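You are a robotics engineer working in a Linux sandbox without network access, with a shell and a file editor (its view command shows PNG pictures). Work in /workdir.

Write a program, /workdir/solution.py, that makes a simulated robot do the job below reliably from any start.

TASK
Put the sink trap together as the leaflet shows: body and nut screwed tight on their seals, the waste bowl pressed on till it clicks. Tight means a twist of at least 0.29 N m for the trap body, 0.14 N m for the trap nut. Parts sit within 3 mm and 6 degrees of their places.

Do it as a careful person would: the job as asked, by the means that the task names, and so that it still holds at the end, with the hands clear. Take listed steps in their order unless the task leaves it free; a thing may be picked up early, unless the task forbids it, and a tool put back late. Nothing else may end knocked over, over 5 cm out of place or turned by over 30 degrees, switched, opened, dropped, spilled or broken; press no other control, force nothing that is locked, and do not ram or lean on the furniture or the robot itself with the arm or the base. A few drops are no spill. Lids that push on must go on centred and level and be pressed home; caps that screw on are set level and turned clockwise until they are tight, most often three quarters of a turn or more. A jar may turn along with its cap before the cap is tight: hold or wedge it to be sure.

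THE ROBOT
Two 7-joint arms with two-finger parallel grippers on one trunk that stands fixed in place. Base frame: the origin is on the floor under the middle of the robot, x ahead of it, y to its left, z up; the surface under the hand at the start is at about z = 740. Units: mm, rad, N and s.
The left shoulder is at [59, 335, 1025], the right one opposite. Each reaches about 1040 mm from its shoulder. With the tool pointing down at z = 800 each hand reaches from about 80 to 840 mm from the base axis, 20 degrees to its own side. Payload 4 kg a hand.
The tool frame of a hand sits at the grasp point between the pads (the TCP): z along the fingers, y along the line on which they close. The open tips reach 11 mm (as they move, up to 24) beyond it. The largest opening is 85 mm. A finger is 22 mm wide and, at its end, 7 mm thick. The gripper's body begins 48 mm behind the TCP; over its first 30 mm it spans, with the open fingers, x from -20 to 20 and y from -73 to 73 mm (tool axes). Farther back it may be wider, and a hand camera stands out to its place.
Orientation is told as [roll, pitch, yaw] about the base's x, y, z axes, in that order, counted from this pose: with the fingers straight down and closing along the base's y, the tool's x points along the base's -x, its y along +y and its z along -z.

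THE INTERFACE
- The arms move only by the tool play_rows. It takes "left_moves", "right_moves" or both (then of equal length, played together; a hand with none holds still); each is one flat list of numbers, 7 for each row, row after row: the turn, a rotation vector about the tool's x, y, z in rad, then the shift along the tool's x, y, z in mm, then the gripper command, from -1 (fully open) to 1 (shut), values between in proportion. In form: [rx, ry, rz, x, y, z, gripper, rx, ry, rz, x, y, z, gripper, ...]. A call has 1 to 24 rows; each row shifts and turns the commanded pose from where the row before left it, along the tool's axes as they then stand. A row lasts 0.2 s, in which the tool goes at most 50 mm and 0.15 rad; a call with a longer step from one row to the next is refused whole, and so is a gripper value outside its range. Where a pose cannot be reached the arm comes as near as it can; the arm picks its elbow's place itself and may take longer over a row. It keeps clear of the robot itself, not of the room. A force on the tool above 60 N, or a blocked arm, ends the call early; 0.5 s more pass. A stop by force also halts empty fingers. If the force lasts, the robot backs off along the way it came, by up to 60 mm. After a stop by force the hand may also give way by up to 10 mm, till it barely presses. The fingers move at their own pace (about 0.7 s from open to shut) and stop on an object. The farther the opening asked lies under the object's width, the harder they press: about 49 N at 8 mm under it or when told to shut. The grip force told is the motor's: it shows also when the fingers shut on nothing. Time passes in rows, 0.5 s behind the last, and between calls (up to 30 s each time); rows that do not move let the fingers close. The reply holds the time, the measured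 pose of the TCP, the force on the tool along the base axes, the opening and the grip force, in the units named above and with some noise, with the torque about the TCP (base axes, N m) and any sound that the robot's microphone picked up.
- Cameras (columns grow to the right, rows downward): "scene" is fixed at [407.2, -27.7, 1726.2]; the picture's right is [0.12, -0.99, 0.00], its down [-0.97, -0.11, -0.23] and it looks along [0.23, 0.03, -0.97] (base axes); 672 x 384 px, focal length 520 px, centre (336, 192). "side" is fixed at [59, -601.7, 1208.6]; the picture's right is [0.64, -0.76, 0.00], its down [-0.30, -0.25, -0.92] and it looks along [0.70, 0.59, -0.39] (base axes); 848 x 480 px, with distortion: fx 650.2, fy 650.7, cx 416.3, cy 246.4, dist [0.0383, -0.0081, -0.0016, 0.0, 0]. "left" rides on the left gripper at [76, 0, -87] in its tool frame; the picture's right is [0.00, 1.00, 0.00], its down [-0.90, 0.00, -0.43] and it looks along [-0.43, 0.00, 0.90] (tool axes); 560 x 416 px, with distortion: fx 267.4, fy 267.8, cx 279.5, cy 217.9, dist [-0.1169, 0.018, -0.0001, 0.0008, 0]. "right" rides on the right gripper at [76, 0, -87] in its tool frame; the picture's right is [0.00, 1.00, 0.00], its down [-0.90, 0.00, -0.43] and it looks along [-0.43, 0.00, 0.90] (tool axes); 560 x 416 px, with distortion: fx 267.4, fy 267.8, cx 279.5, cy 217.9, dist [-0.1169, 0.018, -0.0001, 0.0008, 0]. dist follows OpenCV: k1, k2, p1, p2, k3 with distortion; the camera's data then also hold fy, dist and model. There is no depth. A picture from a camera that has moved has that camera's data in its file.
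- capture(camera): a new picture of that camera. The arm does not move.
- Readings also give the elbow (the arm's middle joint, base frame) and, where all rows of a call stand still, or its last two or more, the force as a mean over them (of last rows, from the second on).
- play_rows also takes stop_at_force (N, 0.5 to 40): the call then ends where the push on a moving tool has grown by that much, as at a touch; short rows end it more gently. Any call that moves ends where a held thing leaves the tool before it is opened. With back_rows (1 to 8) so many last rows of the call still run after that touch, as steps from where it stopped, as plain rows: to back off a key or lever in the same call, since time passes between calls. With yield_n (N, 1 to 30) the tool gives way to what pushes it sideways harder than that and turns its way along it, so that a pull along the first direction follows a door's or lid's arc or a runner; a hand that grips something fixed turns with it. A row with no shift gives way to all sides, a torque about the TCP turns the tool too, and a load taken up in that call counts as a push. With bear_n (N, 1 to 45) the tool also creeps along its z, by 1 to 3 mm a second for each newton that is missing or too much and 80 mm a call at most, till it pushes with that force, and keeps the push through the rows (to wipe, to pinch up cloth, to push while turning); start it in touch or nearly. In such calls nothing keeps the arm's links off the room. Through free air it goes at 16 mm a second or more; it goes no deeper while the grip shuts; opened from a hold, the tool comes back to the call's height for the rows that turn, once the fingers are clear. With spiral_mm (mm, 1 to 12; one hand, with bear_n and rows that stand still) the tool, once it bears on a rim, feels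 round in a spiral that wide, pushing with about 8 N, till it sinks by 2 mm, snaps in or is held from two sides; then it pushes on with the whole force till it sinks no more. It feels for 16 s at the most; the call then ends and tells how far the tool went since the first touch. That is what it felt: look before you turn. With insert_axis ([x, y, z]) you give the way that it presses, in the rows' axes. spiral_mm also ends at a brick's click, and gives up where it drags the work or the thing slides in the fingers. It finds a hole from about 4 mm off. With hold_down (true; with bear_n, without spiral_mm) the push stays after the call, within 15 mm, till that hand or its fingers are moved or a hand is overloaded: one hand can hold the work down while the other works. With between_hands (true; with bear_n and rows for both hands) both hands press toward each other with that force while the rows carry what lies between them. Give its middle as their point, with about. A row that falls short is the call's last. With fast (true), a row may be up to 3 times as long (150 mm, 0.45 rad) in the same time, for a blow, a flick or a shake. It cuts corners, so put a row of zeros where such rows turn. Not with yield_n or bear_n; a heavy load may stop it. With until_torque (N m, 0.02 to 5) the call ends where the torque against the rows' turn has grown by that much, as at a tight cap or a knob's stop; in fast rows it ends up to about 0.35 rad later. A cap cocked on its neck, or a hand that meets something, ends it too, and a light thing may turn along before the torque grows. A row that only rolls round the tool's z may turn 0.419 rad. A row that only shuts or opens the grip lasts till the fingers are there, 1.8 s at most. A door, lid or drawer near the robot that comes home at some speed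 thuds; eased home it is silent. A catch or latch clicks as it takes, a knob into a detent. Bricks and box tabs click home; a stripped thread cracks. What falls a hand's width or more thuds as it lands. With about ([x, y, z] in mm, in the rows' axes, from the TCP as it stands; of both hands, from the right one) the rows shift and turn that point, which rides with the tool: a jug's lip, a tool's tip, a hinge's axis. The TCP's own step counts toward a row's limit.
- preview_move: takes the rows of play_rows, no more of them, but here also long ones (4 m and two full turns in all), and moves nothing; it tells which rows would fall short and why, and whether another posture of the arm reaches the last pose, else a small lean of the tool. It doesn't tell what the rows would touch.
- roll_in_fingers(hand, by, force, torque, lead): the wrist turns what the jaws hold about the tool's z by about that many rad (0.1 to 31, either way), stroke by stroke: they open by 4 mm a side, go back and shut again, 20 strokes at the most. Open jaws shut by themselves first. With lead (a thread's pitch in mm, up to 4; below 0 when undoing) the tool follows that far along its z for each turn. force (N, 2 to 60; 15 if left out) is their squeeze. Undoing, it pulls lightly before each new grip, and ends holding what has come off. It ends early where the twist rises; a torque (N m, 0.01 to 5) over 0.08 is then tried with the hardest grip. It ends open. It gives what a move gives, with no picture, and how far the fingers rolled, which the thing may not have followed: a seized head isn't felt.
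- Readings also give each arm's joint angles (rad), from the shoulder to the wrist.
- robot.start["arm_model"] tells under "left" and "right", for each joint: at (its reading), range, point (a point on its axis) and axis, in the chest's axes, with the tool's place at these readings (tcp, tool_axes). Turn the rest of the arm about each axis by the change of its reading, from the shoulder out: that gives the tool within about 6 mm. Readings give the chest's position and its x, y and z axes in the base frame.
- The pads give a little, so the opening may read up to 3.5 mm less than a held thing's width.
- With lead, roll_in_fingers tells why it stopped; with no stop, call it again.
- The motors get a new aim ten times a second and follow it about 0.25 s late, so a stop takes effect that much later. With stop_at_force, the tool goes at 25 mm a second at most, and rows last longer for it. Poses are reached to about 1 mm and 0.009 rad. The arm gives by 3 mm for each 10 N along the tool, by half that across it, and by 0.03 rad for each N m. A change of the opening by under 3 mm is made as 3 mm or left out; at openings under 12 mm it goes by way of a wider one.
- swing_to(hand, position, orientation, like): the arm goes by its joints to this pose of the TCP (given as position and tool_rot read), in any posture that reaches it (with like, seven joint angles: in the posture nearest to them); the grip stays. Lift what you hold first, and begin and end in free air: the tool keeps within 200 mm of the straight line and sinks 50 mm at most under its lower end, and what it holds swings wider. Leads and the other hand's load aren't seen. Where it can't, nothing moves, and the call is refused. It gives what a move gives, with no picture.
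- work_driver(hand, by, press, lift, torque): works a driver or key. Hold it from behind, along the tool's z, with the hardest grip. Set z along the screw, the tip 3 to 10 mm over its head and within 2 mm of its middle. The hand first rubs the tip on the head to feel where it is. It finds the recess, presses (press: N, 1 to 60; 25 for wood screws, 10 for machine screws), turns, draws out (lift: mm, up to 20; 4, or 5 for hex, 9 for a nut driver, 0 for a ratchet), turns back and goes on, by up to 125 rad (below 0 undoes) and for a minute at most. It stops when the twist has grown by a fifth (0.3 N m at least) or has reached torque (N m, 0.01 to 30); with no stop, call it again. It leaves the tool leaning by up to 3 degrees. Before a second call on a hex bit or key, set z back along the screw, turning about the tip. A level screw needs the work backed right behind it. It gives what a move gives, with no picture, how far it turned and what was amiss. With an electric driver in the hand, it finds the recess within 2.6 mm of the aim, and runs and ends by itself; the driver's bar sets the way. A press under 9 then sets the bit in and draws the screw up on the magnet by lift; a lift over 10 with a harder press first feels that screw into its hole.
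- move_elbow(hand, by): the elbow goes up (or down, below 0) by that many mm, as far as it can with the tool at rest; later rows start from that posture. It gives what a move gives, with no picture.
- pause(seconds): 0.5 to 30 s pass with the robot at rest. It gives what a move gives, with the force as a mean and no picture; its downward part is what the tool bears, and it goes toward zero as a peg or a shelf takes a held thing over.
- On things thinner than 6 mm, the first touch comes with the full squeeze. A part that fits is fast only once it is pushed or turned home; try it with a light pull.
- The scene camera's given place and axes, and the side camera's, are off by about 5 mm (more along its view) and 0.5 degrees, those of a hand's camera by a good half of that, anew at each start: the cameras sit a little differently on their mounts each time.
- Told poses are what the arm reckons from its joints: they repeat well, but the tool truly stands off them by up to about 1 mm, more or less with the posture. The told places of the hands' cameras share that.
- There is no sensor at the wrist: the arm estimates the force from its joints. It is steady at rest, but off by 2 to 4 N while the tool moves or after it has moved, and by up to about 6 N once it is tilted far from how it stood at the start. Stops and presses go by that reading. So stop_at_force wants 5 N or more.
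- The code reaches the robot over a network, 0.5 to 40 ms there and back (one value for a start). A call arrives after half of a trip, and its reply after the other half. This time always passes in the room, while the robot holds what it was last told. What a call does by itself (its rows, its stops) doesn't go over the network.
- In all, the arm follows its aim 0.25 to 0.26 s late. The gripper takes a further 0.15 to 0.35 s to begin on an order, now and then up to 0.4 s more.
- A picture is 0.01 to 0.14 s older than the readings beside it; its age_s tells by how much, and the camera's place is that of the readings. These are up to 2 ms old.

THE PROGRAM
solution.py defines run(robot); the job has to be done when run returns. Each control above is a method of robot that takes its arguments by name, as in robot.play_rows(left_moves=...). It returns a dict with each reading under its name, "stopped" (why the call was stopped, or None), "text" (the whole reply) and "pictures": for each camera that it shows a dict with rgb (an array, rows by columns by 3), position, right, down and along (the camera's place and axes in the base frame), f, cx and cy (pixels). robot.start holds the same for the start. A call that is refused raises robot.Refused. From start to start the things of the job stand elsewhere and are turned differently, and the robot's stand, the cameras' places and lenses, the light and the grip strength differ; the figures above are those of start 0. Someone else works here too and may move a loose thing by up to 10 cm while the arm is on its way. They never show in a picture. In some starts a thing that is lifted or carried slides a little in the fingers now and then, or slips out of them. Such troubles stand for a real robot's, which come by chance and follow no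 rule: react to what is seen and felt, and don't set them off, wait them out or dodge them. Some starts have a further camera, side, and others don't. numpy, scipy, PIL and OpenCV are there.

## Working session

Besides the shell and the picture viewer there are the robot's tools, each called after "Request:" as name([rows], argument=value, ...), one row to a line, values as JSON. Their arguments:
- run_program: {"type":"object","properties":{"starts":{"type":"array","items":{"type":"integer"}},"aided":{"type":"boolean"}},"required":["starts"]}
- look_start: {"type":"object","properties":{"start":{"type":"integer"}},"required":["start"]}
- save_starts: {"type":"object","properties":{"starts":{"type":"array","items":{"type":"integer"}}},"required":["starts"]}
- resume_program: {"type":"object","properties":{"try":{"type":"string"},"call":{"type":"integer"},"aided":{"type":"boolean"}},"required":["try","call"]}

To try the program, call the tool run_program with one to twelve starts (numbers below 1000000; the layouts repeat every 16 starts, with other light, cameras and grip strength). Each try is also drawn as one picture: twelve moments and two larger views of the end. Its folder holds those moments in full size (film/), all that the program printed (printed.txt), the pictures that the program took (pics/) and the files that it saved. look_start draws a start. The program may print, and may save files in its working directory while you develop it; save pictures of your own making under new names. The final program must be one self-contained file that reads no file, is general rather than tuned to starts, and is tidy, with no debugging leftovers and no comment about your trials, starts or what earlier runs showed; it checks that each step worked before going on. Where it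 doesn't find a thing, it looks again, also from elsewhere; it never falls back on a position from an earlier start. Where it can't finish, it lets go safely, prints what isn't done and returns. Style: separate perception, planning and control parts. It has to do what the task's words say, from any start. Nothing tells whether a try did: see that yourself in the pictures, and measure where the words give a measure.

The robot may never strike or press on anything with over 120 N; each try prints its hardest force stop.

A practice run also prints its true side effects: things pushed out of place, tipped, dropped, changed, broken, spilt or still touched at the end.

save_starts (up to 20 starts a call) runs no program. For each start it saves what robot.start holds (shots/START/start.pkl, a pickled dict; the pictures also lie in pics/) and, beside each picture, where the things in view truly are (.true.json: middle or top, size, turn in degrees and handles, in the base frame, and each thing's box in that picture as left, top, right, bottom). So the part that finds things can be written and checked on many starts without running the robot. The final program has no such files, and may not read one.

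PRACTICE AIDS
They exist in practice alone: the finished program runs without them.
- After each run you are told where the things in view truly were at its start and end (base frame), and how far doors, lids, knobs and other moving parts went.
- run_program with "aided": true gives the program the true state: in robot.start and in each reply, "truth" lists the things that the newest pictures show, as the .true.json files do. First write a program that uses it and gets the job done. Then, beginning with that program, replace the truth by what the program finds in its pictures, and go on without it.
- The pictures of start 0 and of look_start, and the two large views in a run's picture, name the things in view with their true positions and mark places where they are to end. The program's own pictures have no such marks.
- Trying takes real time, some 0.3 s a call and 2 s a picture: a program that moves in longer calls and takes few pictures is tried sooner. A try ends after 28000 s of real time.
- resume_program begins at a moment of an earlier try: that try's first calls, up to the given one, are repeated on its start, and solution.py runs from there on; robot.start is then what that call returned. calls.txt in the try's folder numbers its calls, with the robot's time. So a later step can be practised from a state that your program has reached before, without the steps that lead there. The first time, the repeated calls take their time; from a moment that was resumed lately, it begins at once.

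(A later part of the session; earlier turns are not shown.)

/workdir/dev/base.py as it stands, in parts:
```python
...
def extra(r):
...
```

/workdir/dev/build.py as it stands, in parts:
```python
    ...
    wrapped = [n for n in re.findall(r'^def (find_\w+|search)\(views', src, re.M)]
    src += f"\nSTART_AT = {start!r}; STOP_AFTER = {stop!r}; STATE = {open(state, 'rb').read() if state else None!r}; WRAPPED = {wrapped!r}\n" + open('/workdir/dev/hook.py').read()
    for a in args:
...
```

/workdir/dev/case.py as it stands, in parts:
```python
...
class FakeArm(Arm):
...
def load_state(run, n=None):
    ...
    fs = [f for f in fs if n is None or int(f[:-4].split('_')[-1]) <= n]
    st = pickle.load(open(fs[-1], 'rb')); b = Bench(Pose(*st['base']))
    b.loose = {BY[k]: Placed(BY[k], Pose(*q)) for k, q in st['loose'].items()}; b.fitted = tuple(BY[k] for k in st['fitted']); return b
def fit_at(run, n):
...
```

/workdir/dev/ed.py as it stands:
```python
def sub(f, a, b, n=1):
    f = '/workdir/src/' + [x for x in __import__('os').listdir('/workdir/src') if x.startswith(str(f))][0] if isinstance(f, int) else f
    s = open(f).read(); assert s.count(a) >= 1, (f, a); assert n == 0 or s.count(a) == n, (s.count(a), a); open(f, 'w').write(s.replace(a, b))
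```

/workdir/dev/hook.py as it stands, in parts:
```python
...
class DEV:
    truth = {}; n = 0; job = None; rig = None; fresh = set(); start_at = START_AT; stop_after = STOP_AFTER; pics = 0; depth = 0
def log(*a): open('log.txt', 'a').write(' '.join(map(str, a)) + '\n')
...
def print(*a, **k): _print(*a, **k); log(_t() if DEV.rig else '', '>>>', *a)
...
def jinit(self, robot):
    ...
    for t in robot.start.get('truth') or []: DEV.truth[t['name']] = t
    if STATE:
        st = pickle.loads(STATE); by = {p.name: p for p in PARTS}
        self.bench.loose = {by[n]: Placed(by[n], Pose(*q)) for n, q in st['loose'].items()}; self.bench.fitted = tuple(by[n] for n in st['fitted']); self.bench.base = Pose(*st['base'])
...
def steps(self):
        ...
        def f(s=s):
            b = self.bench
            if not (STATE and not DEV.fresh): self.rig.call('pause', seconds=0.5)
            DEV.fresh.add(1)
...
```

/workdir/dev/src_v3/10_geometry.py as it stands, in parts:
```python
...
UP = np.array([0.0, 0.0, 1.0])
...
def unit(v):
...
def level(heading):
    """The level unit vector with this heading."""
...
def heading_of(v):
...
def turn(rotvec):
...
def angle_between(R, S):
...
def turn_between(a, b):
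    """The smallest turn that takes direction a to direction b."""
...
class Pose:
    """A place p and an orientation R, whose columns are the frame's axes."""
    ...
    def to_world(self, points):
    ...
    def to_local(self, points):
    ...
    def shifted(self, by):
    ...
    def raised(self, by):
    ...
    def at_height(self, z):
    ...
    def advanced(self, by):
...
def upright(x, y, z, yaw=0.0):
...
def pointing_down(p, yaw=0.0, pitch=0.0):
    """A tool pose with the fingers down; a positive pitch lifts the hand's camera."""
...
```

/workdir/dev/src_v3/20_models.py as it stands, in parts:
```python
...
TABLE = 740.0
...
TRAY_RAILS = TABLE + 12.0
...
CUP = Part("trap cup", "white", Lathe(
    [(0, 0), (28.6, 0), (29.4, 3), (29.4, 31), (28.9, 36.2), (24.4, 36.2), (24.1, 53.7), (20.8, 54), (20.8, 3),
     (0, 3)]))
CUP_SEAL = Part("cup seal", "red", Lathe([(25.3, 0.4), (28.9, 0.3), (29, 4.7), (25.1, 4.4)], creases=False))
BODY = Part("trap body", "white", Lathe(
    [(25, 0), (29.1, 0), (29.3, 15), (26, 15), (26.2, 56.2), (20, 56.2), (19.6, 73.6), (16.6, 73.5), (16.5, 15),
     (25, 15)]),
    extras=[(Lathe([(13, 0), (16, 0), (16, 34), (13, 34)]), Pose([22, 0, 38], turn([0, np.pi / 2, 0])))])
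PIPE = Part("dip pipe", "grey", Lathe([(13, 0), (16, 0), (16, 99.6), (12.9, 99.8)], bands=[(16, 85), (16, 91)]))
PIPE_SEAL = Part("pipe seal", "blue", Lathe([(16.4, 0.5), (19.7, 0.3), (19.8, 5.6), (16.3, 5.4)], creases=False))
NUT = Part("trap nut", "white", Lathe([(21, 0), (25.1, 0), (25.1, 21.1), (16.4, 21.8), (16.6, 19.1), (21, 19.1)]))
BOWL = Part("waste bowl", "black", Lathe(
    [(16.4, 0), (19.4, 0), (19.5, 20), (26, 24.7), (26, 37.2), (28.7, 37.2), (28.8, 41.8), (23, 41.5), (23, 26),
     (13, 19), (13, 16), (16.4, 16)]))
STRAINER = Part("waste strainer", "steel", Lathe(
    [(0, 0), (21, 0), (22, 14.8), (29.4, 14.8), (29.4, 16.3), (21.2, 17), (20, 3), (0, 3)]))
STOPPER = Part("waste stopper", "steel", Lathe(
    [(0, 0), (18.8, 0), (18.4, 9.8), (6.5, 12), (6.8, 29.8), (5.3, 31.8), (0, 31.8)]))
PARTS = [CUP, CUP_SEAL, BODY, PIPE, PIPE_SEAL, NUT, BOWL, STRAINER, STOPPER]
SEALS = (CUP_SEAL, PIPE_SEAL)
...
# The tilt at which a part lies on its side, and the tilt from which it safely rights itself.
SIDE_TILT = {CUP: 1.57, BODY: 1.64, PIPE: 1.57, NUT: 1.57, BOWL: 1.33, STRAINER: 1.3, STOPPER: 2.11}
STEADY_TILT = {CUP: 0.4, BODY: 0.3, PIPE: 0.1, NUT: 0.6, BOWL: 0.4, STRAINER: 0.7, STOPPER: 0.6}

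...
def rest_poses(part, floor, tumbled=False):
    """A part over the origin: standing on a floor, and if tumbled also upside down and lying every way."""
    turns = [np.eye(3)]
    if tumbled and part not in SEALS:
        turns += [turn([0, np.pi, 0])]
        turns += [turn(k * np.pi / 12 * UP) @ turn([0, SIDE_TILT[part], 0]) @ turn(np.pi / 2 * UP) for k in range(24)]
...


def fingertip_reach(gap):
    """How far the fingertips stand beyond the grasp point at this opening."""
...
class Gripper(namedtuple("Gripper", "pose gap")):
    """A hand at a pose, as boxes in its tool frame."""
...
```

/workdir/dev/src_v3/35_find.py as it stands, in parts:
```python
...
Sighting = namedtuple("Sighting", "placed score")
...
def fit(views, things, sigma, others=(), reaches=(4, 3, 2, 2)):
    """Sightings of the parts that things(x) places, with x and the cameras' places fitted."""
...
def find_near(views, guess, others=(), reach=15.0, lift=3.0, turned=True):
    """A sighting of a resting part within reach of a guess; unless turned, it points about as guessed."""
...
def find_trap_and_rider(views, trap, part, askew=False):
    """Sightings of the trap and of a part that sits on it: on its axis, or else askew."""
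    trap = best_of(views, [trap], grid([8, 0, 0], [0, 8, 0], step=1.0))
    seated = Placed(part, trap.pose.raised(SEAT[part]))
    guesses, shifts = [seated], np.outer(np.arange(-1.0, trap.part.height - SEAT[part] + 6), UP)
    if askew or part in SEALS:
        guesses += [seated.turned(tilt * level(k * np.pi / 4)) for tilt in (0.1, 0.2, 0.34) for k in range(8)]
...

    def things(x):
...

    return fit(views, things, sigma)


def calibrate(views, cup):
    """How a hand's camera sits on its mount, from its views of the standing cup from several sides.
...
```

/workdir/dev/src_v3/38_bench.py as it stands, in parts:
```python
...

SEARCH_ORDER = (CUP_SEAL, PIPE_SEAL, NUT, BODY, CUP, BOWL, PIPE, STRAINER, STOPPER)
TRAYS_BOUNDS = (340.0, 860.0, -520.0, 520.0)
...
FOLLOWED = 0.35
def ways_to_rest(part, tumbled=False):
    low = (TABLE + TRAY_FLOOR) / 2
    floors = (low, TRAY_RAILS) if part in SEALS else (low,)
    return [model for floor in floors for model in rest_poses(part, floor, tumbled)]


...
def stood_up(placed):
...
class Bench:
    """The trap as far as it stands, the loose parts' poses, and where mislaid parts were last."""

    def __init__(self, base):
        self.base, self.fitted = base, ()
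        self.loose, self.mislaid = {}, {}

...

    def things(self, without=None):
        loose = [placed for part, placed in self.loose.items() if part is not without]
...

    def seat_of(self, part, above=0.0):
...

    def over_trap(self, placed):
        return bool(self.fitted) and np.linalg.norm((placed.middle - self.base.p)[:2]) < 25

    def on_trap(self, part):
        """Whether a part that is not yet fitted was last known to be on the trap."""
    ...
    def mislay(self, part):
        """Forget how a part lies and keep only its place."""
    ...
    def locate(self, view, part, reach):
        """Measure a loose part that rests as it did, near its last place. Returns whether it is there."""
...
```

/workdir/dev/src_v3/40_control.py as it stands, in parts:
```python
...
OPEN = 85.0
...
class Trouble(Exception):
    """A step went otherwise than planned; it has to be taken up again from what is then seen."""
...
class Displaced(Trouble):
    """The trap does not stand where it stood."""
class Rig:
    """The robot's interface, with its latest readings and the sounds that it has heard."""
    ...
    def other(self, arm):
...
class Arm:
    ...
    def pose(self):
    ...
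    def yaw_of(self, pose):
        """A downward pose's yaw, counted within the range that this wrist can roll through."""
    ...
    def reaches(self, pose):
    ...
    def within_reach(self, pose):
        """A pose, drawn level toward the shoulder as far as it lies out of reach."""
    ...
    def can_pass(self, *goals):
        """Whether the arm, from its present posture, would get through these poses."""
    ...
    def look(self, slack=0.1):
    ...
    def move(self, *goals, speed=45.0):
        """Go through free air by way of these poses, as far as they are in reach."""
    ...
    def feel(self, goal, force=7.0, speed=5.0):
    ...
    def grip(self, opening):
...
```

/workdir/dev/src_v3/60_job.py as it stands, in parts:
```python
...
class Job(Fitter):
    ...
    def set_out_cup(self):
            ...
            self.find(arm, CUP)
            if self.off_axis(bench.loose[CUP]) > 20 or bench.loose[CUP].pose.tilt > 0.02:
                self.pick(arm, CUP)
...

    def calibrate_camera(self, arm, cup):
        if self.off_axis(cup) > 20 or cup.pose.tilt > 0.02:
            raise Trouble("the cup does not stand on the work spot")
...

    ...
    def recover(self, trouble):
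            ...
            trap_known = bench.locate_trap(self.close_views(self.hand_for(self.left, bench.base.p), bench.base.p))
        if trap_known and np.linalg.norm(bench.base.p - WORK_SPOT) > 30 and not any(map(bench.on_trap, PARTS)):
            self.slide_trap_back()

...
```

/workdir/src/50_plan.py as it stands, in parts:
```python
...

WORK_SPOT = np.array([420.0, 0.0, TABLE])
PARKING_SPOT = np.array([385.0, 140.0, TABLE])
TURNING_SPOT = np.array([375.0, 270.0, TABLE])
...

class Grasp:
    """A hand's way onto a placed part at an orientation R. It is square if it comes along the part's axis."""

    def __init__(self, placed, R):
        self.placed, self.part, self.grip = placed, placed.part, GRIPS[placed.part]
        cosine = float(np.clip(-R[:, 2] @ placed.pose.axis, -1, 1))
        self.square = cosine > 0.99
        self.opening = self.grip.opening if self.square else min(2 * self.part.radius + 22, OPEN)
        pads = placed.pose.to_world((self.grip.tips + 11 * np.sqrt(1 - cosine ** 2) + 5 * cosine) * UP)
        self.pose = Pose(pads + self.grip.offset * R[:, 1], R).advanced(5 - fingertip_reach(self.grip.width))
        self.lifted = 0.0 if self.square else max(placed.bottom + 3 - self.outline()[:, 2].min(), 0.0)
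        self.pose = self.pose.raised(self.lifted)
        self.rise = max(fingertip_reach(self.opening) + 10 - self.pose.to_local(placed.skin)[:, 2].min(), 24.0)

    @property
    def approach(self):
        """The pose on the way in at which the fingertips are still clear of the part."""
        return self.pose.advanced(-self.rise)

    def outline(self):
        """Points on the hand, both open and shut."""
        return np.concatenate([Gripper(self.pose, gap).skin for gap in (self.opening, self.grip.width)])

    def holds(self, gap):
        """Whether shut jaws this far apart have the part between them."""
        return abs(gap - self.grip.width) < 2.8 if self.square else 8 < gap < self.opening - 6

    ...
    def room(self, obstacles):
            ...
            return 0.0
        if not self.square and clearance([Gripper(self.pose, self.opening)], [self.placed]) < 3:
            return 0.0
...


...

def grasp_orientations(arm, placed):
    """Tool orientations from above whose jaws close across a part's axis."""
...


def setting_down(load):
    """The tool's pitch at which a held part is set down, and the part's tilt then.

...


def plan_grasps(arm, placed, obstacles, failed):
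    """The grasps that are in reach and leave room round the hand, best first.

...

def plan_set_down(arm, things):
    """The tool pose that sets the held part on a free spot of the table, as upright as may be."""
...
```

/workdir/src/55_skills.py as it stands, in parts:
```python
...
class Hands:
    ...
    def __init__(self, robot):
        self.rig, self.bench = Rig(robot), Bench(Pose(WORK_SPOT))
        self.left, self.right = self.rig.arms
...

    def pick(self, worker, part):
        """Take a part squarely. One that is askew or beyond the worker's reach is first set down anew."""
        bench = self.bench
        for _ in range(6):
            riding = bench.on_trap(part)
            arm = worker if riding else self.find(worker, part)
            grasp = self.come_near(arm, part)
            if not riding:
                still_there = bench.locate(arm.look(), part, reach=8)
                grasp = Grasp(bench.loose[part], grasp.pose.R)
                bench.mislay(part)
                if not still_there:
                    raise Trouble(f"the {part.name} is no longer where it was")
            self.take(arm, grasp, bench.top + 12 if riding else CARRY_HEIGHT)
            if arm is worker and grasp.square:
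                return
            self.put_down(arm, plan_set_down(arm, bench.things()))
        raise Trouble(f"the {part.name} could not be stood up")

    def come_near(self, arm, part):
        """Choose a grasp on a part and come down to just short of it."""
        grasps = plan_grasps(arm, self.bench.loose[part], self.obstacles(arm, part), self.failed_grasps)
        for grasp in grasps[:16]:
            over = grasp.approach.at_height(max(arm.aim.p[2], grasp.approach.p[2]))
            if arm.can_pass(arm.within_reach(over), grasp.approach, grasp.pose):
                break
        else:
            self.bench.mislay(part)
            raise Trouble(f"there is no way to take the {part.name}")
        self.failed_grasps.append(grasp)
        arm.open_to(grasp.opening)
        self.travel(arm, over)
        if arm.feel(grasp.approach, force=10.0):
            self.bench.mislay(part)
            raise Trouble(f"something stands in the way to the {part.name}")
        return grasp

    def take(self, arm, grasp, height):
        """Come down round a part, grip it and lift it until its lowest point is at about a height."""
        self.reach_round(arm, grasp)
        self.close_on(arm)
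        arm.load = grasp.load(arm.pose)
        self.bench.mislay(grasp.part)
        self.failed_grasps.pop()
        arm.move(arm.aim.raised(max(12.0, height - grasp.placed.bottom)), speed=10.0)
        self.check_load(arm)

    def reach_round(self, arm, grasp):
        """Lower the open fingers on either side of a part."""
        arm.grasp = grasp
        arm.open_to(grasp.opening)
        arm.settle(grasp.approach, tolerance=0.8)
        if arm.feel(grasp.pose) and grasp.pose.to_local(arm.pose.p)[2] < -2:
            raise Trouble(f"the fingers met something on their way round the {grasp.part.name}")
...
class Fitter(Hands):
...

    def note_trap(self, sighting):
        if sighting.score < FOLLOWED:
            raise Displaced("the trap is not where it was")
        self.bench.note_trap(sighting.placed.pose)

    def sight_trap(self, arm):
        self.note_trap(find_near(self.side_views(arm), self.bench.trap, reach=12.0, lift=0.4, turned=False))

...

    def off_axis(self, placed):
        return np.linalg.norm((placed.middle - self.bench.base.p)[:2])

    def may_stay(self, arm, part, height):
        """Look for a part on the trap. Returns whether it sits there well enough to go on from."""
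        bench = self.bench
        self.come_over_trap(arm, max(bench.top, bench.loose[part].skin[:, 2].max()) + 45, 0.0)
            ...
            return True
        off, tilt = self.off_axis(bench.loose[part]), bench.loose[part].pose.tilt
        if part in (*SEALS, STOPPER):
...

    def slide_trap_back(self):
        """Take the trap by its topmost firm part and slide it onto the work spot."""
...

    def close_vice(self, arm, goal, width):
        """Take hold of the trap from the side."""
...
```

```bash
cd /workdir; python3 - <<'E'
exec(open('dev/ed.py').read())
# models
sub(20, '''SIDE_TILT = {CUP: 1.57, BODY: 1.64, PIPE: 1.57, NUT: 1.57, BOWL: 1.33, STRAINER: 1.3, STOPPER: 2.11}
STEADY_TILT = {CUP: 0.4, BODY: 0.3, PIPE: 0.1, NUT: 0.6, BOWL: 0.4, STRAINER: 0.7, STOPPER: 0.6}''',
'''SIDE_TILT = {CUP: 1.57, CUP_SEAL: 1.57, BODY: 1.64, PIPE: 1.57, PIPE_SEAL: 1.57, NUT: 1.57, BOWL: 1.33,
             STRAINER: 1.3, STOPPER: 2.11}
STEADY_TILT = {CUP: 0.4, CUP_SEAL: 1.2, BODY: 0.3, PIPE: 0.1, PIPE_SEAL: 1.2, NUT: 0.6, BOWL: 0.4,
               STRAINER: 0.7, STOPPER: 0.6}''')
sub(20, '''    """A part over the origin: standing on a floor, and if tumbled also upside down and lying every way."""
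    turns = [np.eye(3)]
    if tumbled and part not in SEALS:
''', '''    """A part over the origin: standing on a floor, and if tumbled also lying or leaning every way."""
    turns = [np.eye(3)]
    if tumbled and part in SEALS:
        turns += [turn(tilt * level(k * np.pi / 8)) for tilt in (0.65, 1.0, 1.35) for k in range(16)]
    elif tumbled:
''')
sub(38, '''    floors = (low, TRAY_RAILS) if part in SEALS else (low,)
    return [model for floor in floors for model in rest_poses(part, floor, tumbled)]''',
'''    return rest_poses(part, low, tumbled) + (rest_poses(part, TRAY_RAILS) if part in SEALS else [])''')
# rider
sub(35, '''    """Sightings of the trap and of a part that sits on it: on its axis, or else askew."""
''', '''    """Sightings of the trap and of a part that sits on it: on its axis, or else askew.

    The part counts as absent if the trap's edges that it ought to hide show better than its own.
    """
''')
sub(35, '''    return fit(views, things, sigma)


def calibrate''', '''    trap_seen, rider_seen = fit(views, things, sigma)
    absent = support(views, trap_seen.placed, behind=rider_seen.placed) > rider_seen.score
    return trap_seen, Sighting(rider_seen.placed, 0.0) if absent else rider_seen


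def calibrate''')
# grasps
s = open('src/50_plan.py').read()
a, b = s.index('class Grasp:'), s.index('    @property\n    def approach')
s = s[:a] + '''class Grasp:
    """A hand's way onto a placed part at an orientation R. It is square if it comes along the part's axis.

    A grasp that is not square may be slid along the axis from the part's usual place.
    """

    def __init__(self, placed, R, slide=0.0):
        self.placed, self.part, self.grip, self.slide = placed, placed.part, GRIPS[placed.part], slide
        sine, _, cosine = -placed.pose.axis @ R
        self.square, self.by_wall = cosine > 0.995, self.grip.offset > 0
        self.opening = self.grip.opening if self.square or self.by_wall else min(2 * self.part.radius + 22, OPEN)
        pads = placed.pose.to_world((self.grip.tips + slide + 11 * abs(sine) + 5 * cosine) * UP)
        if self.by_wall and not self.square:
            # The fingertips' lower corners have to be at the wall.
            pads -= 7 * np.sign(sine) * unit(np.cross(placed.pose.axis, R[:, 1]))
        self.pose = Pose(pads + self.grip.offset * R[:, 1], R).advanced(5 - fingertip_reach(self.grip.width))
        lowest = placed.bottom + min(self.grip.tips, 3.0)
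        self.lifted = 0.0 if self.square else max(lowest - self.outline()[:, 2].min(), 0.0)
        self.pose = self.pose.raised(self.lifted)
        self.rise = max(fingertip_reach(self.opening) + 10 - self.pose.to_local(placed.skin)[:, 2].min(), 24.0)

''' + s[b:]
open('src/50_plan.py', 'w').write(s)
sub(50, "        return abs(gap - self.grip.width) < 2.8 if self.square else 8 < gap < self.opening - 6",
"        return abs(gap - self.grip.width) < 2.8 if self.square else 3.5 < gap < self.opening - 6")
sub(50, "        if not self.square and clearance([Gripper(self.pose, self.opening)], [self.placed]) < 3:",
"        if not (self.square or self.by_wall) and clearance([Gripper(self.pose, self.opening)], [self.placed]) < 3:")
s = open('src/50_plan.py').read()
a, b = s.index('def grasp_orientations'), s.index('def setting_down')
s = s[:a] + '''def square_grasps(arm, placed):
    """The grasps along the axis of a part that stands about upright."""
    if placed.pose.tilt > 0.64:
        return []
    lean = turn_between(UP, placed.pose.axis)
    return [Grasp(placed, lean @ pointing_down(UP, arm.sign * yaw).R) for yaw in np.arange(-0.4, 5.3, 0.2)]


def slanting_grasps(arm, placed):
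    """The other grasps from above whose jaws close about level and across a part's axis."""
    part, axis, turns = placed.part, placed.pose.axis, []
    if placed.pose.tilt > 2.5:
        turns += [turn_between(UP, -axis) @ pointing_down(UP, k * np.pi / 8).R for k in range(16)]
    for lean in (0.0, 0.16, 0.3, 0.5, 0.69, 0.89):
        for k in range(16 if lean else 1):
            z = np.sin(lean) * level(heading_of(axis) + k * np.pi / 8) - np.cos(lean) * UP
            y = np.cross(z, axis)
            if np.linalg.norm(y) > 0.15 and abs(unit(y)[2]) < 0.35 and (part not in SEALS or -z @ axis > 0.85):
                turns += [np.column_stack([np.cross(side, z), side, z]) for side in (unit(y), -unit(y))]
    slides = [slide for slide in (0, 4, -18, -36, -54) if slide == 0 or 4 < GRIPS[part].tips + 11 + slide < part.height]
    return [Grasp(placed, R, slide) for R in turns for slide in slides]


''' + s[b:]
a, b = s.index('def plan_grasps'), s.index('def plan_set_down')
s = s[:a] + '''def plan_grasps(arm, grasps, obstacles, failed=()):
    """Those of the grasps that are in reach and leave room round the hand, best first.

    Best are square grasps, then those from which the part can be set down most upright. A leaning seal
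    is best taken on its high side, clear of what it leans on. Ways that have failed at this place come last.
    """
    ranked = []
    for grasp in grasps:
        yaw = arm.sign * arm.yaw_of(grasp.pose)
        in_reach = all(arm.reaches(pose) for pose in (grasp.pose, grasp.approach, grasp.pose.raised(20)))
        room = grasp.room(obstacles) if in_reach and -0.5 < yaw < 5.3 else 0.0
        if room > 1.5:
            merit = min(room, 12.0) - 1.5 * abs(yaw) - 5 * (np.pi - grasp.pose.tilt)
            merit -= 0.3 * grasp.lifted + 0.1 * abs(grasp.slide)
            merit += 20 if grasp.square else -20 * setting_down(grasp.load(grasp.pose))[1]
            merit += 15 * ramp(grasp.outline()[:, 2].min(), TRAY_RAILS - 4, TRAY_RAILS) * grasp.by_wall
            merit -= sum(30 * ramp(angle_between(grasp.pose.R, other.pose.R), 1.5, 0.0) for other in failed
                         if np.linalg.norm(other.placed.middle - grasp.placed.middle) < 15)
            ranked.append((merit, grasp))
    return [grasp for _, grasp in sorted(ranked, key=lambda pair: -pair[0])]


def plan_room_for(placed):
    """Where the trap is slid to, away from a part that lies against it."""
    spots = [WORK_SPOT + 85 * level(heading) for heading in np.radians([90, 135, 180, 225, 270])]
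    return max(spots, key=lambda spot: np.linalg.norm(spot - placed.middle))


''' + s[b:]
open('src/50_plan.py', 'w').write(s)
E
cat > dev/c3.py <<'E'
exec(open('/workdir/dev/case.py').read())
for run, n, side in (('044_start34', 237, 'left'), ('044_start35', 514, 'right'), ('044_start36', 504, 'right'), ('044_start37', 150, 'left')):
    b = load_state(run); pl = fit_at(run, n); arm = FakeArm(side); t0 = time.time()
    if pl.pose.tilt < 0.08: pl = stood_up(pl)
    C = square_grasps(arm, pl) + slanting_grasps(arm, pl); t1 = time.time()
    G = plan_grasps(arm, C, b.things(pl.part)); print(run, pl.part.name, len(C), len(G), round(t1 - t0, 1), round(time.time() - t1, 1))
    for g in G[:4]: print('   ', g.square, 'lean', round(np.pi - g.pose.tilt, 2), 'yaw', round(arm.yaw_of(g.pose), 2), 'slide', g.slide, 'lifted', round(g.lifted, 1), 'room', round(g.room(b.things(pl.part)), 1), np.round(setting_down(g.load(g.pose)), 2), g.pose.p)
    if pl.part is PIPE_SEAL:
        g = G[0]; tip = fingertip_reach(7)
        print('   corners', pl.pose.to_local(g.pose.to_world([[-11, 0, tip], [11, 0, tip]])), 'y', g.pose.R[:, 1])
E
python3 dev/c3.py
```

```text
044_start34 trap body 490 15 0.1 0.2
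    False lean 0.69 yaw 2.58 slide -54 lifted 0.0 room 12.5 [0.65 1.64] [647.05 169.57 788.08]
    False lean 0.69 yaw 2.61 slide -54 lifted 0.0 room 12.2 [0.71 1.64] [647.85 174.08 788.15]
    False lean 0.16 yaw 2.6 slide 4 lifted 0.0 room 4.0 [-0.09  1.64] [713.92 133.   785.9 ]
    False lean 0.69 yaw -0.5 slide -54 lifted 0.0 room 8.4 [-0.65  1.64] [651.4  176.98 788.08]
044_start35 waste bowl 294 0 0.1 0.8
044_start36 pipe seal 125 27 0.0 0.1
    False lean 0.16 yaw 0.39 slide 0 lifted 0.3 room 76.2 [-0.16  0.  ] [784.7  -42.26 767.15]
    False lean 0.3 yaw -0.0 slide 0 lifted 0.3 room 72.3 [-0.3  0. ] [788.51 -42.52 767.87]
    False lean 0.3 yaw 0.39 slide 0 lifted 0.3 room 61.4 [-0.3  0. ] [782.25 -43.27 767.87]
    False lean 0.3 yaw -0.39 slide 0 lifted 0.3 room 69.1 [-0.3  0. ] [794.58 -44.23 767.87]
   corners [[11.07 22.01  5.01]
 [-8.99 13.7   1.5 ]] y [-0.38  0.92 -0.  ]
044_start37 cup seal 14 13 0.0 0.0
    False lean 0.3 yaw 0.71 slide 0 lifted 0.0 room 19.7 [-0.42  0.  ] [452.76  63.36 779.56]
    False lean 0.3 yaw 0.9 slide 0 lifted 0.0 room 18.1 [-0.46  0.  ] [449.45  58.86 784.32]
    False lean 0.3 yaw 1.03 slide 0 lifted 0.0 room 17.4 [-0.54  0.  ] [447.86  54.63 787.56]
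    False lean 0.3 yaw 3.53 slide 0 lifted 0.0 room 15.9 [0.54 0.  ] [477.16  20.34 787.56]
```

```bash
cd /workdir; python3 - <<'E'
exec(open('dev/ed.py').read())
s = open('src/55_skills.py').read()
a, b = s.index('    def pick(self, worker, part):'), s.index('    def reach_round')
s = s[:a] + '''    def pick(self, worker, part):
        """Take a part squarely. One that is askew, cramped or beyond the worker's reach is first set down anew."""
        bench = self.bench
        for _ in range(7):
            riding = bench.on_trap(part)
            arm = worker if riding else self.find(worker, part)
            placed = bench.loose[part]
            grasps = square_grasps(arm, placed) + slanting_grasps(arm, placed)
            grasps = plan_grasps(arm, grasps, self.obstacles(arm, part), self.failed_grasps)
            cramped = bench.fitted and bench.off_axis(placed) < 100 and not (grasps and grasps[0].square)
            if cramped and not riding and not bench.trap_astray:
                self.slide_trap(arm, plan_room_for(placed))
                bench.mislay(part)
                continue
            grasp = self.come_near(arm, part, grasps)
            self.take(arm, grasp if riding else self.aimed_anew(arm, grasp), bench.top + 12 if riding else CARRY_HEIGHT)
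            if arm is worker and grasp.square and not bench.trap_astray:
                return
            self.put_down(arm, plan_set_down(arm, bench.things()))
            if bench.trap_astray:
                self.slide_trap(arm, WORK_SPOT)
        raise Trouble(f"the {part.name} could not be stood up")

    def come_near(self, arm, part, grasps):
        """Choose the first grasp that the arm gets to, and come down to just short of it."""
        for grasp in grasps[:24]:
            over = grasp.approach.at_height(max(arm.aim.p[2], grasp.approach.p[2]))
            if arm.can_pass(arm.within_reach(over), grasp.approach, grasp.pose):
                break
        else:
            self.bench.mislay(part)
            raise Trouble(f"there is no way to take the {part.name}")
        self.failed_grasps.append(grasp)
        arm.open_to(grasp.opening)
        self.travel(arm, over)
        if arm.feel(grasp.approach, force=10.0):
            self.bench.mislay(part)
            raise Trouble(f"something stands in the way to the {part.name}")
        return grasp

    def aimed_anew(self, arm, grasp):
        """A grasp on a loose part, corrected by a last look from close by."""
        part = grasp.part
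        still_there = self.bench.locate(arm.look(), part, reach=8)
        grasp = Grasp(self.bench.loose[part], grasp.pose.R, grasp.slide)
        self.bench.mislay(part)
        if not still_there:
            raise Trouble(f"the {part.name} is no longer where it was")
        return grasp

    def take(self, arm, grasp, height):
        """Come down round a part, grip it and lift it until its lowest point is at about a height."""
        self.reach_round(arm, grasp)
        self.close_on(arm)
        arm.load = grasp.load(arm.pose)
        self.bench.mislay(grasp.part)
        self.failed_grasps.pop()
        arm.move(arm.aim.raised(max(12.0, height - grasp.placed.bottom)), speed=10.0)
        self.check_load(arm)

''' + s[b:]
a, b = s.index('    def slide_trap_back'), s.index('    def close_vice')
s = s[:a] + s[b:]
s = s.replace('''        else:
            self.bench.mislay(part)


class Fitter''', '''        else:
            self.bench.mislay(part)

    def follow_trap(self, sighting):
        if sighting.score < FOLLOWED:
            raise Displaced("the trap is not where it was")
        self.bench.note_trap(sighting.placed.pose)

    def slide_trap(self, worker, spot):
        """Take the trap by its topmost firm part and slide it over the table to a spot."""
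        bench = self.bench
        part = next(part for part in reversed(bench.fitted) if part not in (*SEALS, STRAINER, STOPPER))
        arm = self.hand_for(worker, bench.base.p)
        arm.open_to(OPEN)
        view, loose = self.look_down_on(arm, bench.base.p), list(bench.loose.values())
        self.follow_trap(find_near([view], bench.trap, loose, reach=12.0, lift=0.4, turned=False))
        grasps = plan_grasps(arm, square_grasps(arm, bench.seat_of(part)), loose, self.failed_grasps)
        self.reach_round(arm, self.come_near(arm, part, grasps))
        self.close_on(arm)
        self.failed_grasps.pop()
        arm.move(arm.aim.shifted(spot - bench.base.p), speed=8.0)
        bench.note_trap(Pose(arm.pose.p, bench.base.R))
        self.let_go(arm, bench.top + 34 - arm.pose.p[2])


class Fitter''')
s = s.replace('''    def note_trap(self, sighting):
        if sighting.score < FOLLOWED:
            raise Displaced("the trap is not where it was")
        self.bench.note_trap(sighting.placed.pose)

''', '')
s = s.replace('self.note_trap(', 'self.follow_trap(')
s = s.replace('''    def off_axis(self, placed):
        return np.linalg.norm((placed.middle - self.bench.base.p)[:2])

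''', '')
s = s.replace('self.off_axis(', 'bench.off_axis(')
open('src/55_skills.py', 'w').write(s)
sub(60, "if self.off_axis(bench.loose[CUP]) > 20", "if bench.off_axis(bench.loose[CUP]) > 20")
sub(60, "if self.off_axis(cup) > 20", "if self.bench.off_axis(cup) > 20")
sub(60, '''        if trap_known and np.linalg.norm(bench.base.p - WORK_SPOT) > 30 and not any(map(bench.on_trap, PARTS)):
            self.slide_trap_back()''', '''        if trap_known and bench.trap_astray and not any(map(bench.on_trap, PARTS)):
            self.slide_trap(self.left, WORK_SPOT)''')
sub(38, '''    def over_trap(self, placed):
        return bool(self.fitted) and np.linalg.norm((placed.middle - self.base.p)[:2]) < 25
''', '''    def off_axis(self, placed):
        return np.linalg.norm((placed.middle - self.base.p)[:2])

    def over_trap(self, placed):
        return bool(self.fitted) and self.off_axis(placed) < 25 and placed.bottom > TABLE + 15
''')
sub(38, '''    def things(self, without=None):''', '''    @property
    def trap_astray(self):
        return np.linalg.norm(self.base.p - WORK_SPOT) > 30

    def things(self, without=None):''')
sub(38, '''    def __init__(self, base):
        self.base, self.fitted = base, ()''', '''    def __init__(self):
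        self.base, self.fitted = Pose(WORK_SPOT), ()''')
sub(38, "SEARCH_ORDER =", "WORK_SPOT = np.array([420.0, 0.0, TABLE])\nSEARCH_ORDER =")
sub(50, "WORK_SPOT = np.array([420.0, 0.0, TABLE])\n", "")
sub(55, "Rig(robot), Bench(Pose(WORK_SPOT))", "Rig(robot), Bench()")
sub('/workdir/dev/case.py', "b = Bench(Pose(*st['base']))", "b = Bench(); b.base = Pose(*st['base'])")
E
grep -n "off_axis" src/*.py | cut -c1-150; ls runs/044_start3[2-7]/state_* | grep -E "start32.*cup_seal|start33.*nut|start34.*body|start35.*bowl|start36.*pipe_seal|start37.*cup_seal" | sed 's/runs.044_//' | tr '\n' ' '; head -3 runs/044_start32/calls.txt; grep -n "INJECT" runs/044_start3[2-7]/log.txt | cut -c1-80
```

```text
src/38_bench.py:55:    def off_axis(self, placed):
src/38_bench.py:59:        return bool(self.fitted) and self.off_axis(placed) < 25 and placed.bottom > TABLE + 15
src/55_skills.py:133:            cramped = bench.fitted and bench.off_axis(placed) < 100 and not (grasps and grasps[0].square)
src/55_skills.py:289:        off, tilt = bench.off_axis(bench.loose[part]), bench.loose[part].pose.tilt
src/55_skills.py:373:            if bench.off_axis(placed) > 4 or attempt > 1 and placed.bottom > bench.top - 1:
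src/60_job.py:33:            if bench.off_axis(bench.loose[CUP]) > 20 or bench.loose[CUP].pose.tilt > 0.02:
src/60_job.py:43:        if self.bench.off_axis(cup) > 20 or cup.pose.tilt > 0.02:
start32/state_fit_cup_seal_106.pkl start32/state_fit_cup_seal_156.pkl start32/state_fit_cup_seal_208.pkl start32/state_fit_cup_seal_260.pkl start32/state_fit_cup_seal_312.pkl start32/state_fit_cup_seal_364.pkl start32/state_fit_cup_seal_416.pkl start32/state_fit_cup_seal_85.pkl start33/state_fit_nut_433.pkl start33/state_fit_nut_458.pkl start33/state_fit_nut_479.pkl start33/state_fit_nut_502.pkl start33/state_fit_nut_524.pkl start33/state_fit_nut_548.pkl start33/state_fit_nut_570.pkl start33/state_fit_nut_592.pkl start34/state_fit_body_206.pkl start34/state_fit_body_224.pkl start34/state_fit_body_240.pkl start34/state_fit_body_249.pkl start34/state_fit_body_258.pkl start34/state_fit_body_267.pkl start34/state_fit_body_276.pkl start34/state_fit_body_285.pkl start35/state_fit_bowl_484.pkl start35/state_fit_bowl_505.pkl start35/state_fit_bowl_517.pkl start35/state_fit_bowl_533.pkl start35/state_fit_bowl_546.pkl start35/state_fit_bowl_559.pkl start35/state_fit_bowl_573.pkl start35/state_fit_bowl_586.pkl start36/state_fit_pipe_seal_433.pkl start36/state_fit_pipe_seal_452.pkl start36/state_fit_pipe_seal_509.pkl start36/state_fit_pipe_seal_520.pkl start36/state_fit_pipe_seal_531.pkl start36/state_fit_pipe_seal_542.pkl start36/state_fit_pipe_seal_553.pkl start36/state_fit_pipe_seal_564.pkl start37/state_fit_cup_seal_155.pkl start37/state_fit_cup_seal_166.pkl start37/state_fit_cup_seal_216.pkl start37/state_fit_cup_seal_227.pkl start37/state_fit_cup_seal_277.pkl start37/state_fit_cup_seal_288.pkl start37/state_fit_cup_seal_78.pkl start37/state_fit_cup_seal_98.pkl 1 1.0 s pause
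2 3.5 s play_rows
3 5.3 s swing_to
runs/044_start32/log.txt:15:[ 26   46.1] INJECT drop trap cup 6/11 [480.9 -29.1 
runs/044_start32/log.txt:34:[102  191.9] INJECT drop cup seal 15/16 [423.1  -0.3
runs/044_start33/log.txt:35:[113  225.8] INJECT drop cup seal 9/14 [475.5  30.  
runs/044_start33/log.txt:50:[176  305.2] INJECT drop trap body 10/19 [549.8 101.
runs/044_start33/log.txt:87:[375  647.9] INJECT drop pipe seal 17/20 [434.4  19.
runs/044_start33/log.txt:105:[454  766.4] INJECT drop trap nut 22/23 [423.   -0.
runs/044_start34/log.txt:15:[ 27   46.6] INJECT drop trap cup 6/9 [440.4  -4.  7
runs/044_start34/log.txt:27:[ 59   98.4] INJECT drop trap cup 4/5 [420.1  -0.2 7
runs/044_start34/log.txt:43:[126  224.5] INJECT drop cup seal 8/17 [464.9  51.7 
runs/044_start34/log.txt:50:[148  252.2] INJECT drop cup seal 8/11 [429.1  16.9 
runs/044_start34/log.txt:67:[220  345.2] INJECT drop trap body 12/25 [590.7 147.
runs/044_start35/log.txt:15:[ 28   48.7] INJECT drop trap cup 2/10 [582.6  30.  
runs/044_start35/log.txt:72:[335  546.8] INJECT drop dip pipe 12/23 [465.1  37.9
runs/044_start35/log.txt:105:[500  890.2] INJECT drop waste bowl 11/25 [480.6 -5
runs/044_start36/log.txt:15:[ 26   48.3] INJECT drop trap cup 6/10 [462.2   5.3 
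runs/044_start36/log.txt:34:[ 99  187.1] INJECT drop cup seal 6/19 [497.7  84.3 
runs/044_start36/log.txt:50:[162  261.0] INJECT drop trap body 12/28 [561.2 169.
runs/044_start36/log.txt:106:[448  764.0] INJECT drop pipe seal 24/26 [423.5   4
runs/044_start37/log.txt:15:[ 26   46.7] INJECT drop trap cup 8/9 [420.   -0.2 7
runs/044_start37/log.txt:31:[ 94  181.9] INJECT drop cup seal 15/17 [426.3   5.5
```

```bash
cd /workdir; python3 - <<'E'
exec(open('dev/ed.py').read())
sub(38, " and placed.bottom > TABLE + 15", "")
open('dev/build.py', 'w').write('''"""build.py [final] | [dev [state files] [stop=step|same|next] [extra.py]]"""
import sys, glob, os, re
src = ''.join(open(f).read() for f in sorted(glob.glob('/workdir/src/[0-9]*.py')))
args = sys.argv[1:]
if args and args[0] == 'dev':
    stop = next((a[5:] for a in args if a.startswith('stop=')), None); states = []
    for a in args:
        if a.endswith('.pkl'):
            step, n = re.match(r'state_(.*)_(\\d+)\\.pkl', os.path.basename(a)).groups()
            t = next(float(l[1:].split(']')[0].split()[1]) for l in open(os.path.dirname(a) + '/log.txt') if '=====' in l and int(l[1:].split()[0]) == int(n))
            states.append((t, step, open(a, 'rb').read()))
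    wrapped = [n for n in re.findall(r'^def (find_\\w+|search)\\(views', src, re.M)]
    src += f"\\nSTOP_AFTER = {stop!r}; STATES = {states!r}; WRAPPED = {wrapped!r}\\n" + open('/workdir/dev/hook.py').read()
    for a in args:
        if a.endswith('.py'): src += open(a).read()
open('/workdir/solution.py', 'w').write(src)
compile(src, 'solution.py', 'exec')
''')
H = '/workdir/dev/hook.py'
sub(H, "start_at = START_AT;", "start_at = None; state = None;")
sub(H, '''    if STATE:
        st = pickle.loads(STATE);''', '''    if STATES:
        _, DEV.start_at, DEV.state = min(STATES, key=lambda s: abs(s[0] - robot.start['t']))
        if DEV.stop_after == 'same': DEV.stop_after = DEV.start_at
        st = pickle.loads(DEV.state);''')
sub(H, "if not (STATE and not DEV.fresh)", "if not (DEV.state and not DEV.fresh)")
E
python3 dev/build.py dev stop=same runs/044_start32/state_fit_cup_seal_106.pkl runs/044_start35/state_fit_bowl_505.pkl runs/044_start36/state_fit_pipe_seal_509.pkl runs/044_start34/state_fit_body_224.pkl; for p in "32 106" "35 505" "36 509" "34 224"; do set -- $p; grep "^$2 " runs/044_start$1/calls.txt; grep -E "^\[ *$2 .*=====" runs/044_start$1/log.txt; done
```

```text
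106 196.4 s pause
[106  196.4] ===== fit_cup_seal
505 897.3 s pause
[505  897.3] ===== fit_bowl
509 848.0 s pause
[509  848.0] ===== fit_pipe_seal
224 349.3 s pause
[224  349.3] ===== fit_body
```

Request:
resume_program(try="044_start32", call=106, aided=true)

```text
start 32: the program ran to its end; ended at 1312 s after 643 calls; force stops 0; side effects: none; picture: runs/045_start32/film.png
truly, at the start (base frame, mm): trap cup middle [624.0, -96.0, 767.0], turned -7.0 degrees; cup seal middle [598.0, 141.0, 754.0], turned -92.0 degrees; dip pipe middle [697.0, 123.0, 794.0], turned -92.0 degrees; pipe seal middle [602.0, 237.0, 755.0], turned -92.0 degrees; waste strainer middle [702.0, -248.0, 752.0], turned -96.0 degrees; waste stopper middle [597.0, -332.0, 760.0], turned -96.0 degrees; trap body middle [693.0, 217.0, 781.0], turned -92.0 degrees; trap nut middle [607.0, -236.0, 755.0], turned -96.0 degrees; waste bowl middle [693.0, -339.0, 765.0], turned -96.0 degrees; parts tray middle [650.0, -289.0, 746.0], turned -96.0 degrees; parts tray middle [648.0, 187.0, 746.0], turned -92.0 degrees
truly, at the end (base frame, mm): trap cup middle [420.0, 0.0, 767.0], turned -26.0 degrees; cup seal middle [451.0, 10.0, 769.0], turned -64.0 degrees; dip pipe middle [697.0, 123.0, 794.0], turned -92.0 degrees; pipe seal middle [602.0, 237.0, 755.0], turned -92.0 degrees; waste strainer middle [702.0, -248.0, 752.0], turned -96.0 degrees; waste stopper middle [597.0, -332.0, 760.0], turned -96.0 degrees; trap body middle [693.0, 217.0, 781.0], turned -92.0 degrees; trap nut middle [607.0, -236.0, 755.0], turned -96.0 degrees; waste bowl middle [693.0, -339.0, 765.0], turned -96.0 degrees; parts tray middle [650.0, -289.0, 746.0], turned -96.0 degrees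; parts tray middle [648.0, 187.0, 746.0], turned -92.0 degrees
fit cup seal: the jaws did not shut on the cup seal as they should
fit cup seal: there is no way to take the cup seal
fit cup seal: the cup seal was not found
fit cup seal: the cup seal was not found
fit cup seal: there is no way to take the cup seal
fit cup seal: there is no way to take the cup seal
fit cup seal: the cup seal was not found
fit cup seal: there is no way to take the cup seal
Not done: fit cup seal, fit body, tighten body, turn spout away, fit pipe, fit pipe seal, fit nut, fit bowl, fit strainer, fit stopper, stand clear
```

Request:
resume_program(try="044_start35", call=505, aided=true)

```text
start 35: the program ran to its end; ended at 1077 s after 109 calls; force stops 0; side effects: none; picture: runs/046_start35/film.png
truly, at the start (base frame, mm): trap cup middle [625.0, 40.0, 767.0], turned 70.0 degrees; cup seal middle [587.0, 227.0, 754.0], turned -90.0 degrees; dip pipe middle [687.0, 213.0, 794.0], turned -90.0 degrees; pipe seal middle [587.0, 323.0, 755.0], turned -90.0 degrees; waste strainer middle [683.0, -129.0, 752.0], turned -90.0 degrees; waste stopper middle [587.0, -223.0, 760.0], turned -90.0 degrees; trap body middle [679.0, 308.0, 781.0], turned -90.0 degrees; trap nut middle [587.0, -127.0, 755.0], turned -90.0 degrees; waste bowl middle [683.0, -221.0, 765.0], turned -90.0 degrees; parts tray middle [635.0, -175.0, 746.0], turned -90.0 degrees; parts tray middle [635.0, 275.0, 746.0], turned -90.0 degrees; leaflet middle [889.0, -25.0, 873.0], turned -78.0 degrees
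truly, at the end (base frame, mm): trap cup middle [421.0, 0.0, 767.0], turned 79.0 degrees; cup seal middle [421.0, 1.0, 779.0], turned -83.0 degrees; dip pipe middle [421.0, 0.0, 861.0], turned -87.0 degrees; pipe seal middle [421.0, 0.0, 858.0], turned -92.0 degrees; waste strainer middle [683.0, -129.0, 752.0], turned -90.0 degrees; waste stopper middle [587.0, -223.0, 760.0], turned -90.0 degrees; trap body middle [422.0, -13.0, 818.0], turned -85.0 degrees; trap nut middle [421.0, 0.0, 854.0], turned -125.0 degrees; waste bowl middle [421.0, 0.0, 916.0], turned -126.0 degrees; parts tray middle [635.0, 275.0, 746.0], turned -90.0 degrees; parts tray middle [635.0, -175.0, 746.0], turned -90.0 degrees
```

Request:
resume_program(try="044_start36", call=509, aided=true)

```text
start 36: the program ran to its end; ended at 1094 s after 262 calls; force stops 0; side effects: none; picture: runs/047_start36/film.png
truly, at the start (base frame, mm): trap cup middle [622.0, 25.0, 767.0], turned -168.0 degrees; cup seal middle [619.0, 204.0, 754.0], turned -77.0 degrees; dip pipe middle [720.0, 213.0, 794.0], turned -77.0 degrees; pipe seal middle [597.0, 297.0, 755.0], turned -77.0 degrees; waste strainer middle [686.0, -174.0, 752.0], turned -91.0 degrees; waste stopper middle [589.0, -267.0, 760.0], turned -91.0 degrees; trap body middle [691.0, 303.0, 781.0], turned -77.0 degrees; trap nut middle [590.0, -171.0, 755.0], turned -91.0 degrees; waste bowl middle [685.0, -266.0, 765.0], turned -91.0 degrees; parts tray middle [638.0, -219.0, 746.0], turned -91.0 degrees; parts tray middle [655.0, 261.0, 746.0], turned -77.0 degrees
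truly, at the end (base frame, mm): trap cup middle [419.0, 0.0, 767.0], turned -173.0 degrees; cup seal middle [419.0, 0.0, 779.0], turned -82.0 degrees; dip pipe middle [419.0, 0.0, 861.0], turned 139.0 degrees; pipe seal middle [786.0, -65.0, 743.0], turned -136.0 degrees; waste strainer middle [686.0, -174.0, 752.0], turned -91.0 degrees; waste stopper middle [589.0, -267.0, 760.0], turned -91.0 degrees; trap body middle [419.0, -13.0, 818.0], turned -89.0 degrees; trap nut middle [590.0, -171.0, 755.0], turned -91.0 degrees; waste bowl middle [685.0, -266.0, 765.0], turned -91.0 degrees; parts tray middle [638.0, -219.0, 746.0], turned -91.0 degrees; parts tray middle [655.0, 261.0, 746.0], turned -77.0 degrees
fit pipe seal: the jaws did not shut on the pipe seal as they should
fit pipe seal: the right hand does not reach where it should
fit pipe seal: the jaws did not shut on the pipe seal as they should
fit pipe seal: the jaws did not shut on the pipe seal as they should
fit pipe seal: the right hand does not reach where it should
fit pipe seal: the right hand does not reach where it should
fit pipe seal: the jaws did not shut on the pipe seal as they should
fit pipe seal: the jaws did not shut on the pipe seal as they should
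Not done: fit pipe seal, fit nut, fit bowl, fit strainer, fit stopper, stand clear
```

Request:
resume_program(try="044_start34", call=224, aided=true)

```text
start 34: the program ran to its end; ended at 745 s after 184 calls; force stops 0; side effects: none; picture: runs/048_start34/film.png
truly, at the start (base frame, mm): trap cup middle [598.0, -34.0, 767.0], turned -38.0 degrees; cup seal middle [579.0, 167.0, 754.0], turned -105.0 degrees; dip pipe middle [671.0, 127.0, 794.0], turned -105.0 degrees; pipe seal middle [604.0, 259.0, 755.0], turned -105.0 degrees; waste strainer middle [685.0, -195.0, 752.0], turned -83.0 degrees; waste stopper middle [602.0, -301.0, 760.0], turned -83.0 degrees; trap body middle [689.0, 220.0, 781.0], turned -105.0 degrees; trap nut middle [590.0, -206.0, 755.0], turned -83.0 degrees; waste bowl middle [697.0, -287.0, 765.0], turned -83.0 degrees; parts tray middle [644.0, -247.0, 746.0], turned -83.0 degrees; parts tray middle [638.0, 200.0, 746.0], turned -105.0 degrees
truly, at the end (base frame, mm): trap cup middle [393.0, -7.0, 767.0], turned -87.0 degrees; cup seal middle [393.0, -8.0, 778.0], turned -119.0 degrees; dip pipe middle [419.0, -113.0, 756.0], turned 31.0 degrees; pipe seal middle [604.0, 259.0, 755.0], turned -106.0 degrees; waste strainer middle [685.0, -195.0, 752.0], turned -83.0 degrees; waste stopper middle [602.0, -301.0, 760.0], turned -83.0 degrees; trap body middle [379.0, -9.0, 818.0], turned -173.0 degrees; trap nut middle [590.0, -206.0, 755.0], turned -83.0 degrees; waste bowl middle [697.0, -287.0, 765.0], turned -83.0 degrees; parts tray middle [644.0, -247.0, 746.0], turned -83.0 degrees; parts tray middle [638.0, 200.0, 746.0], turned -106.0 degrees
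fit body: the trap body slipped out of the fingers
```

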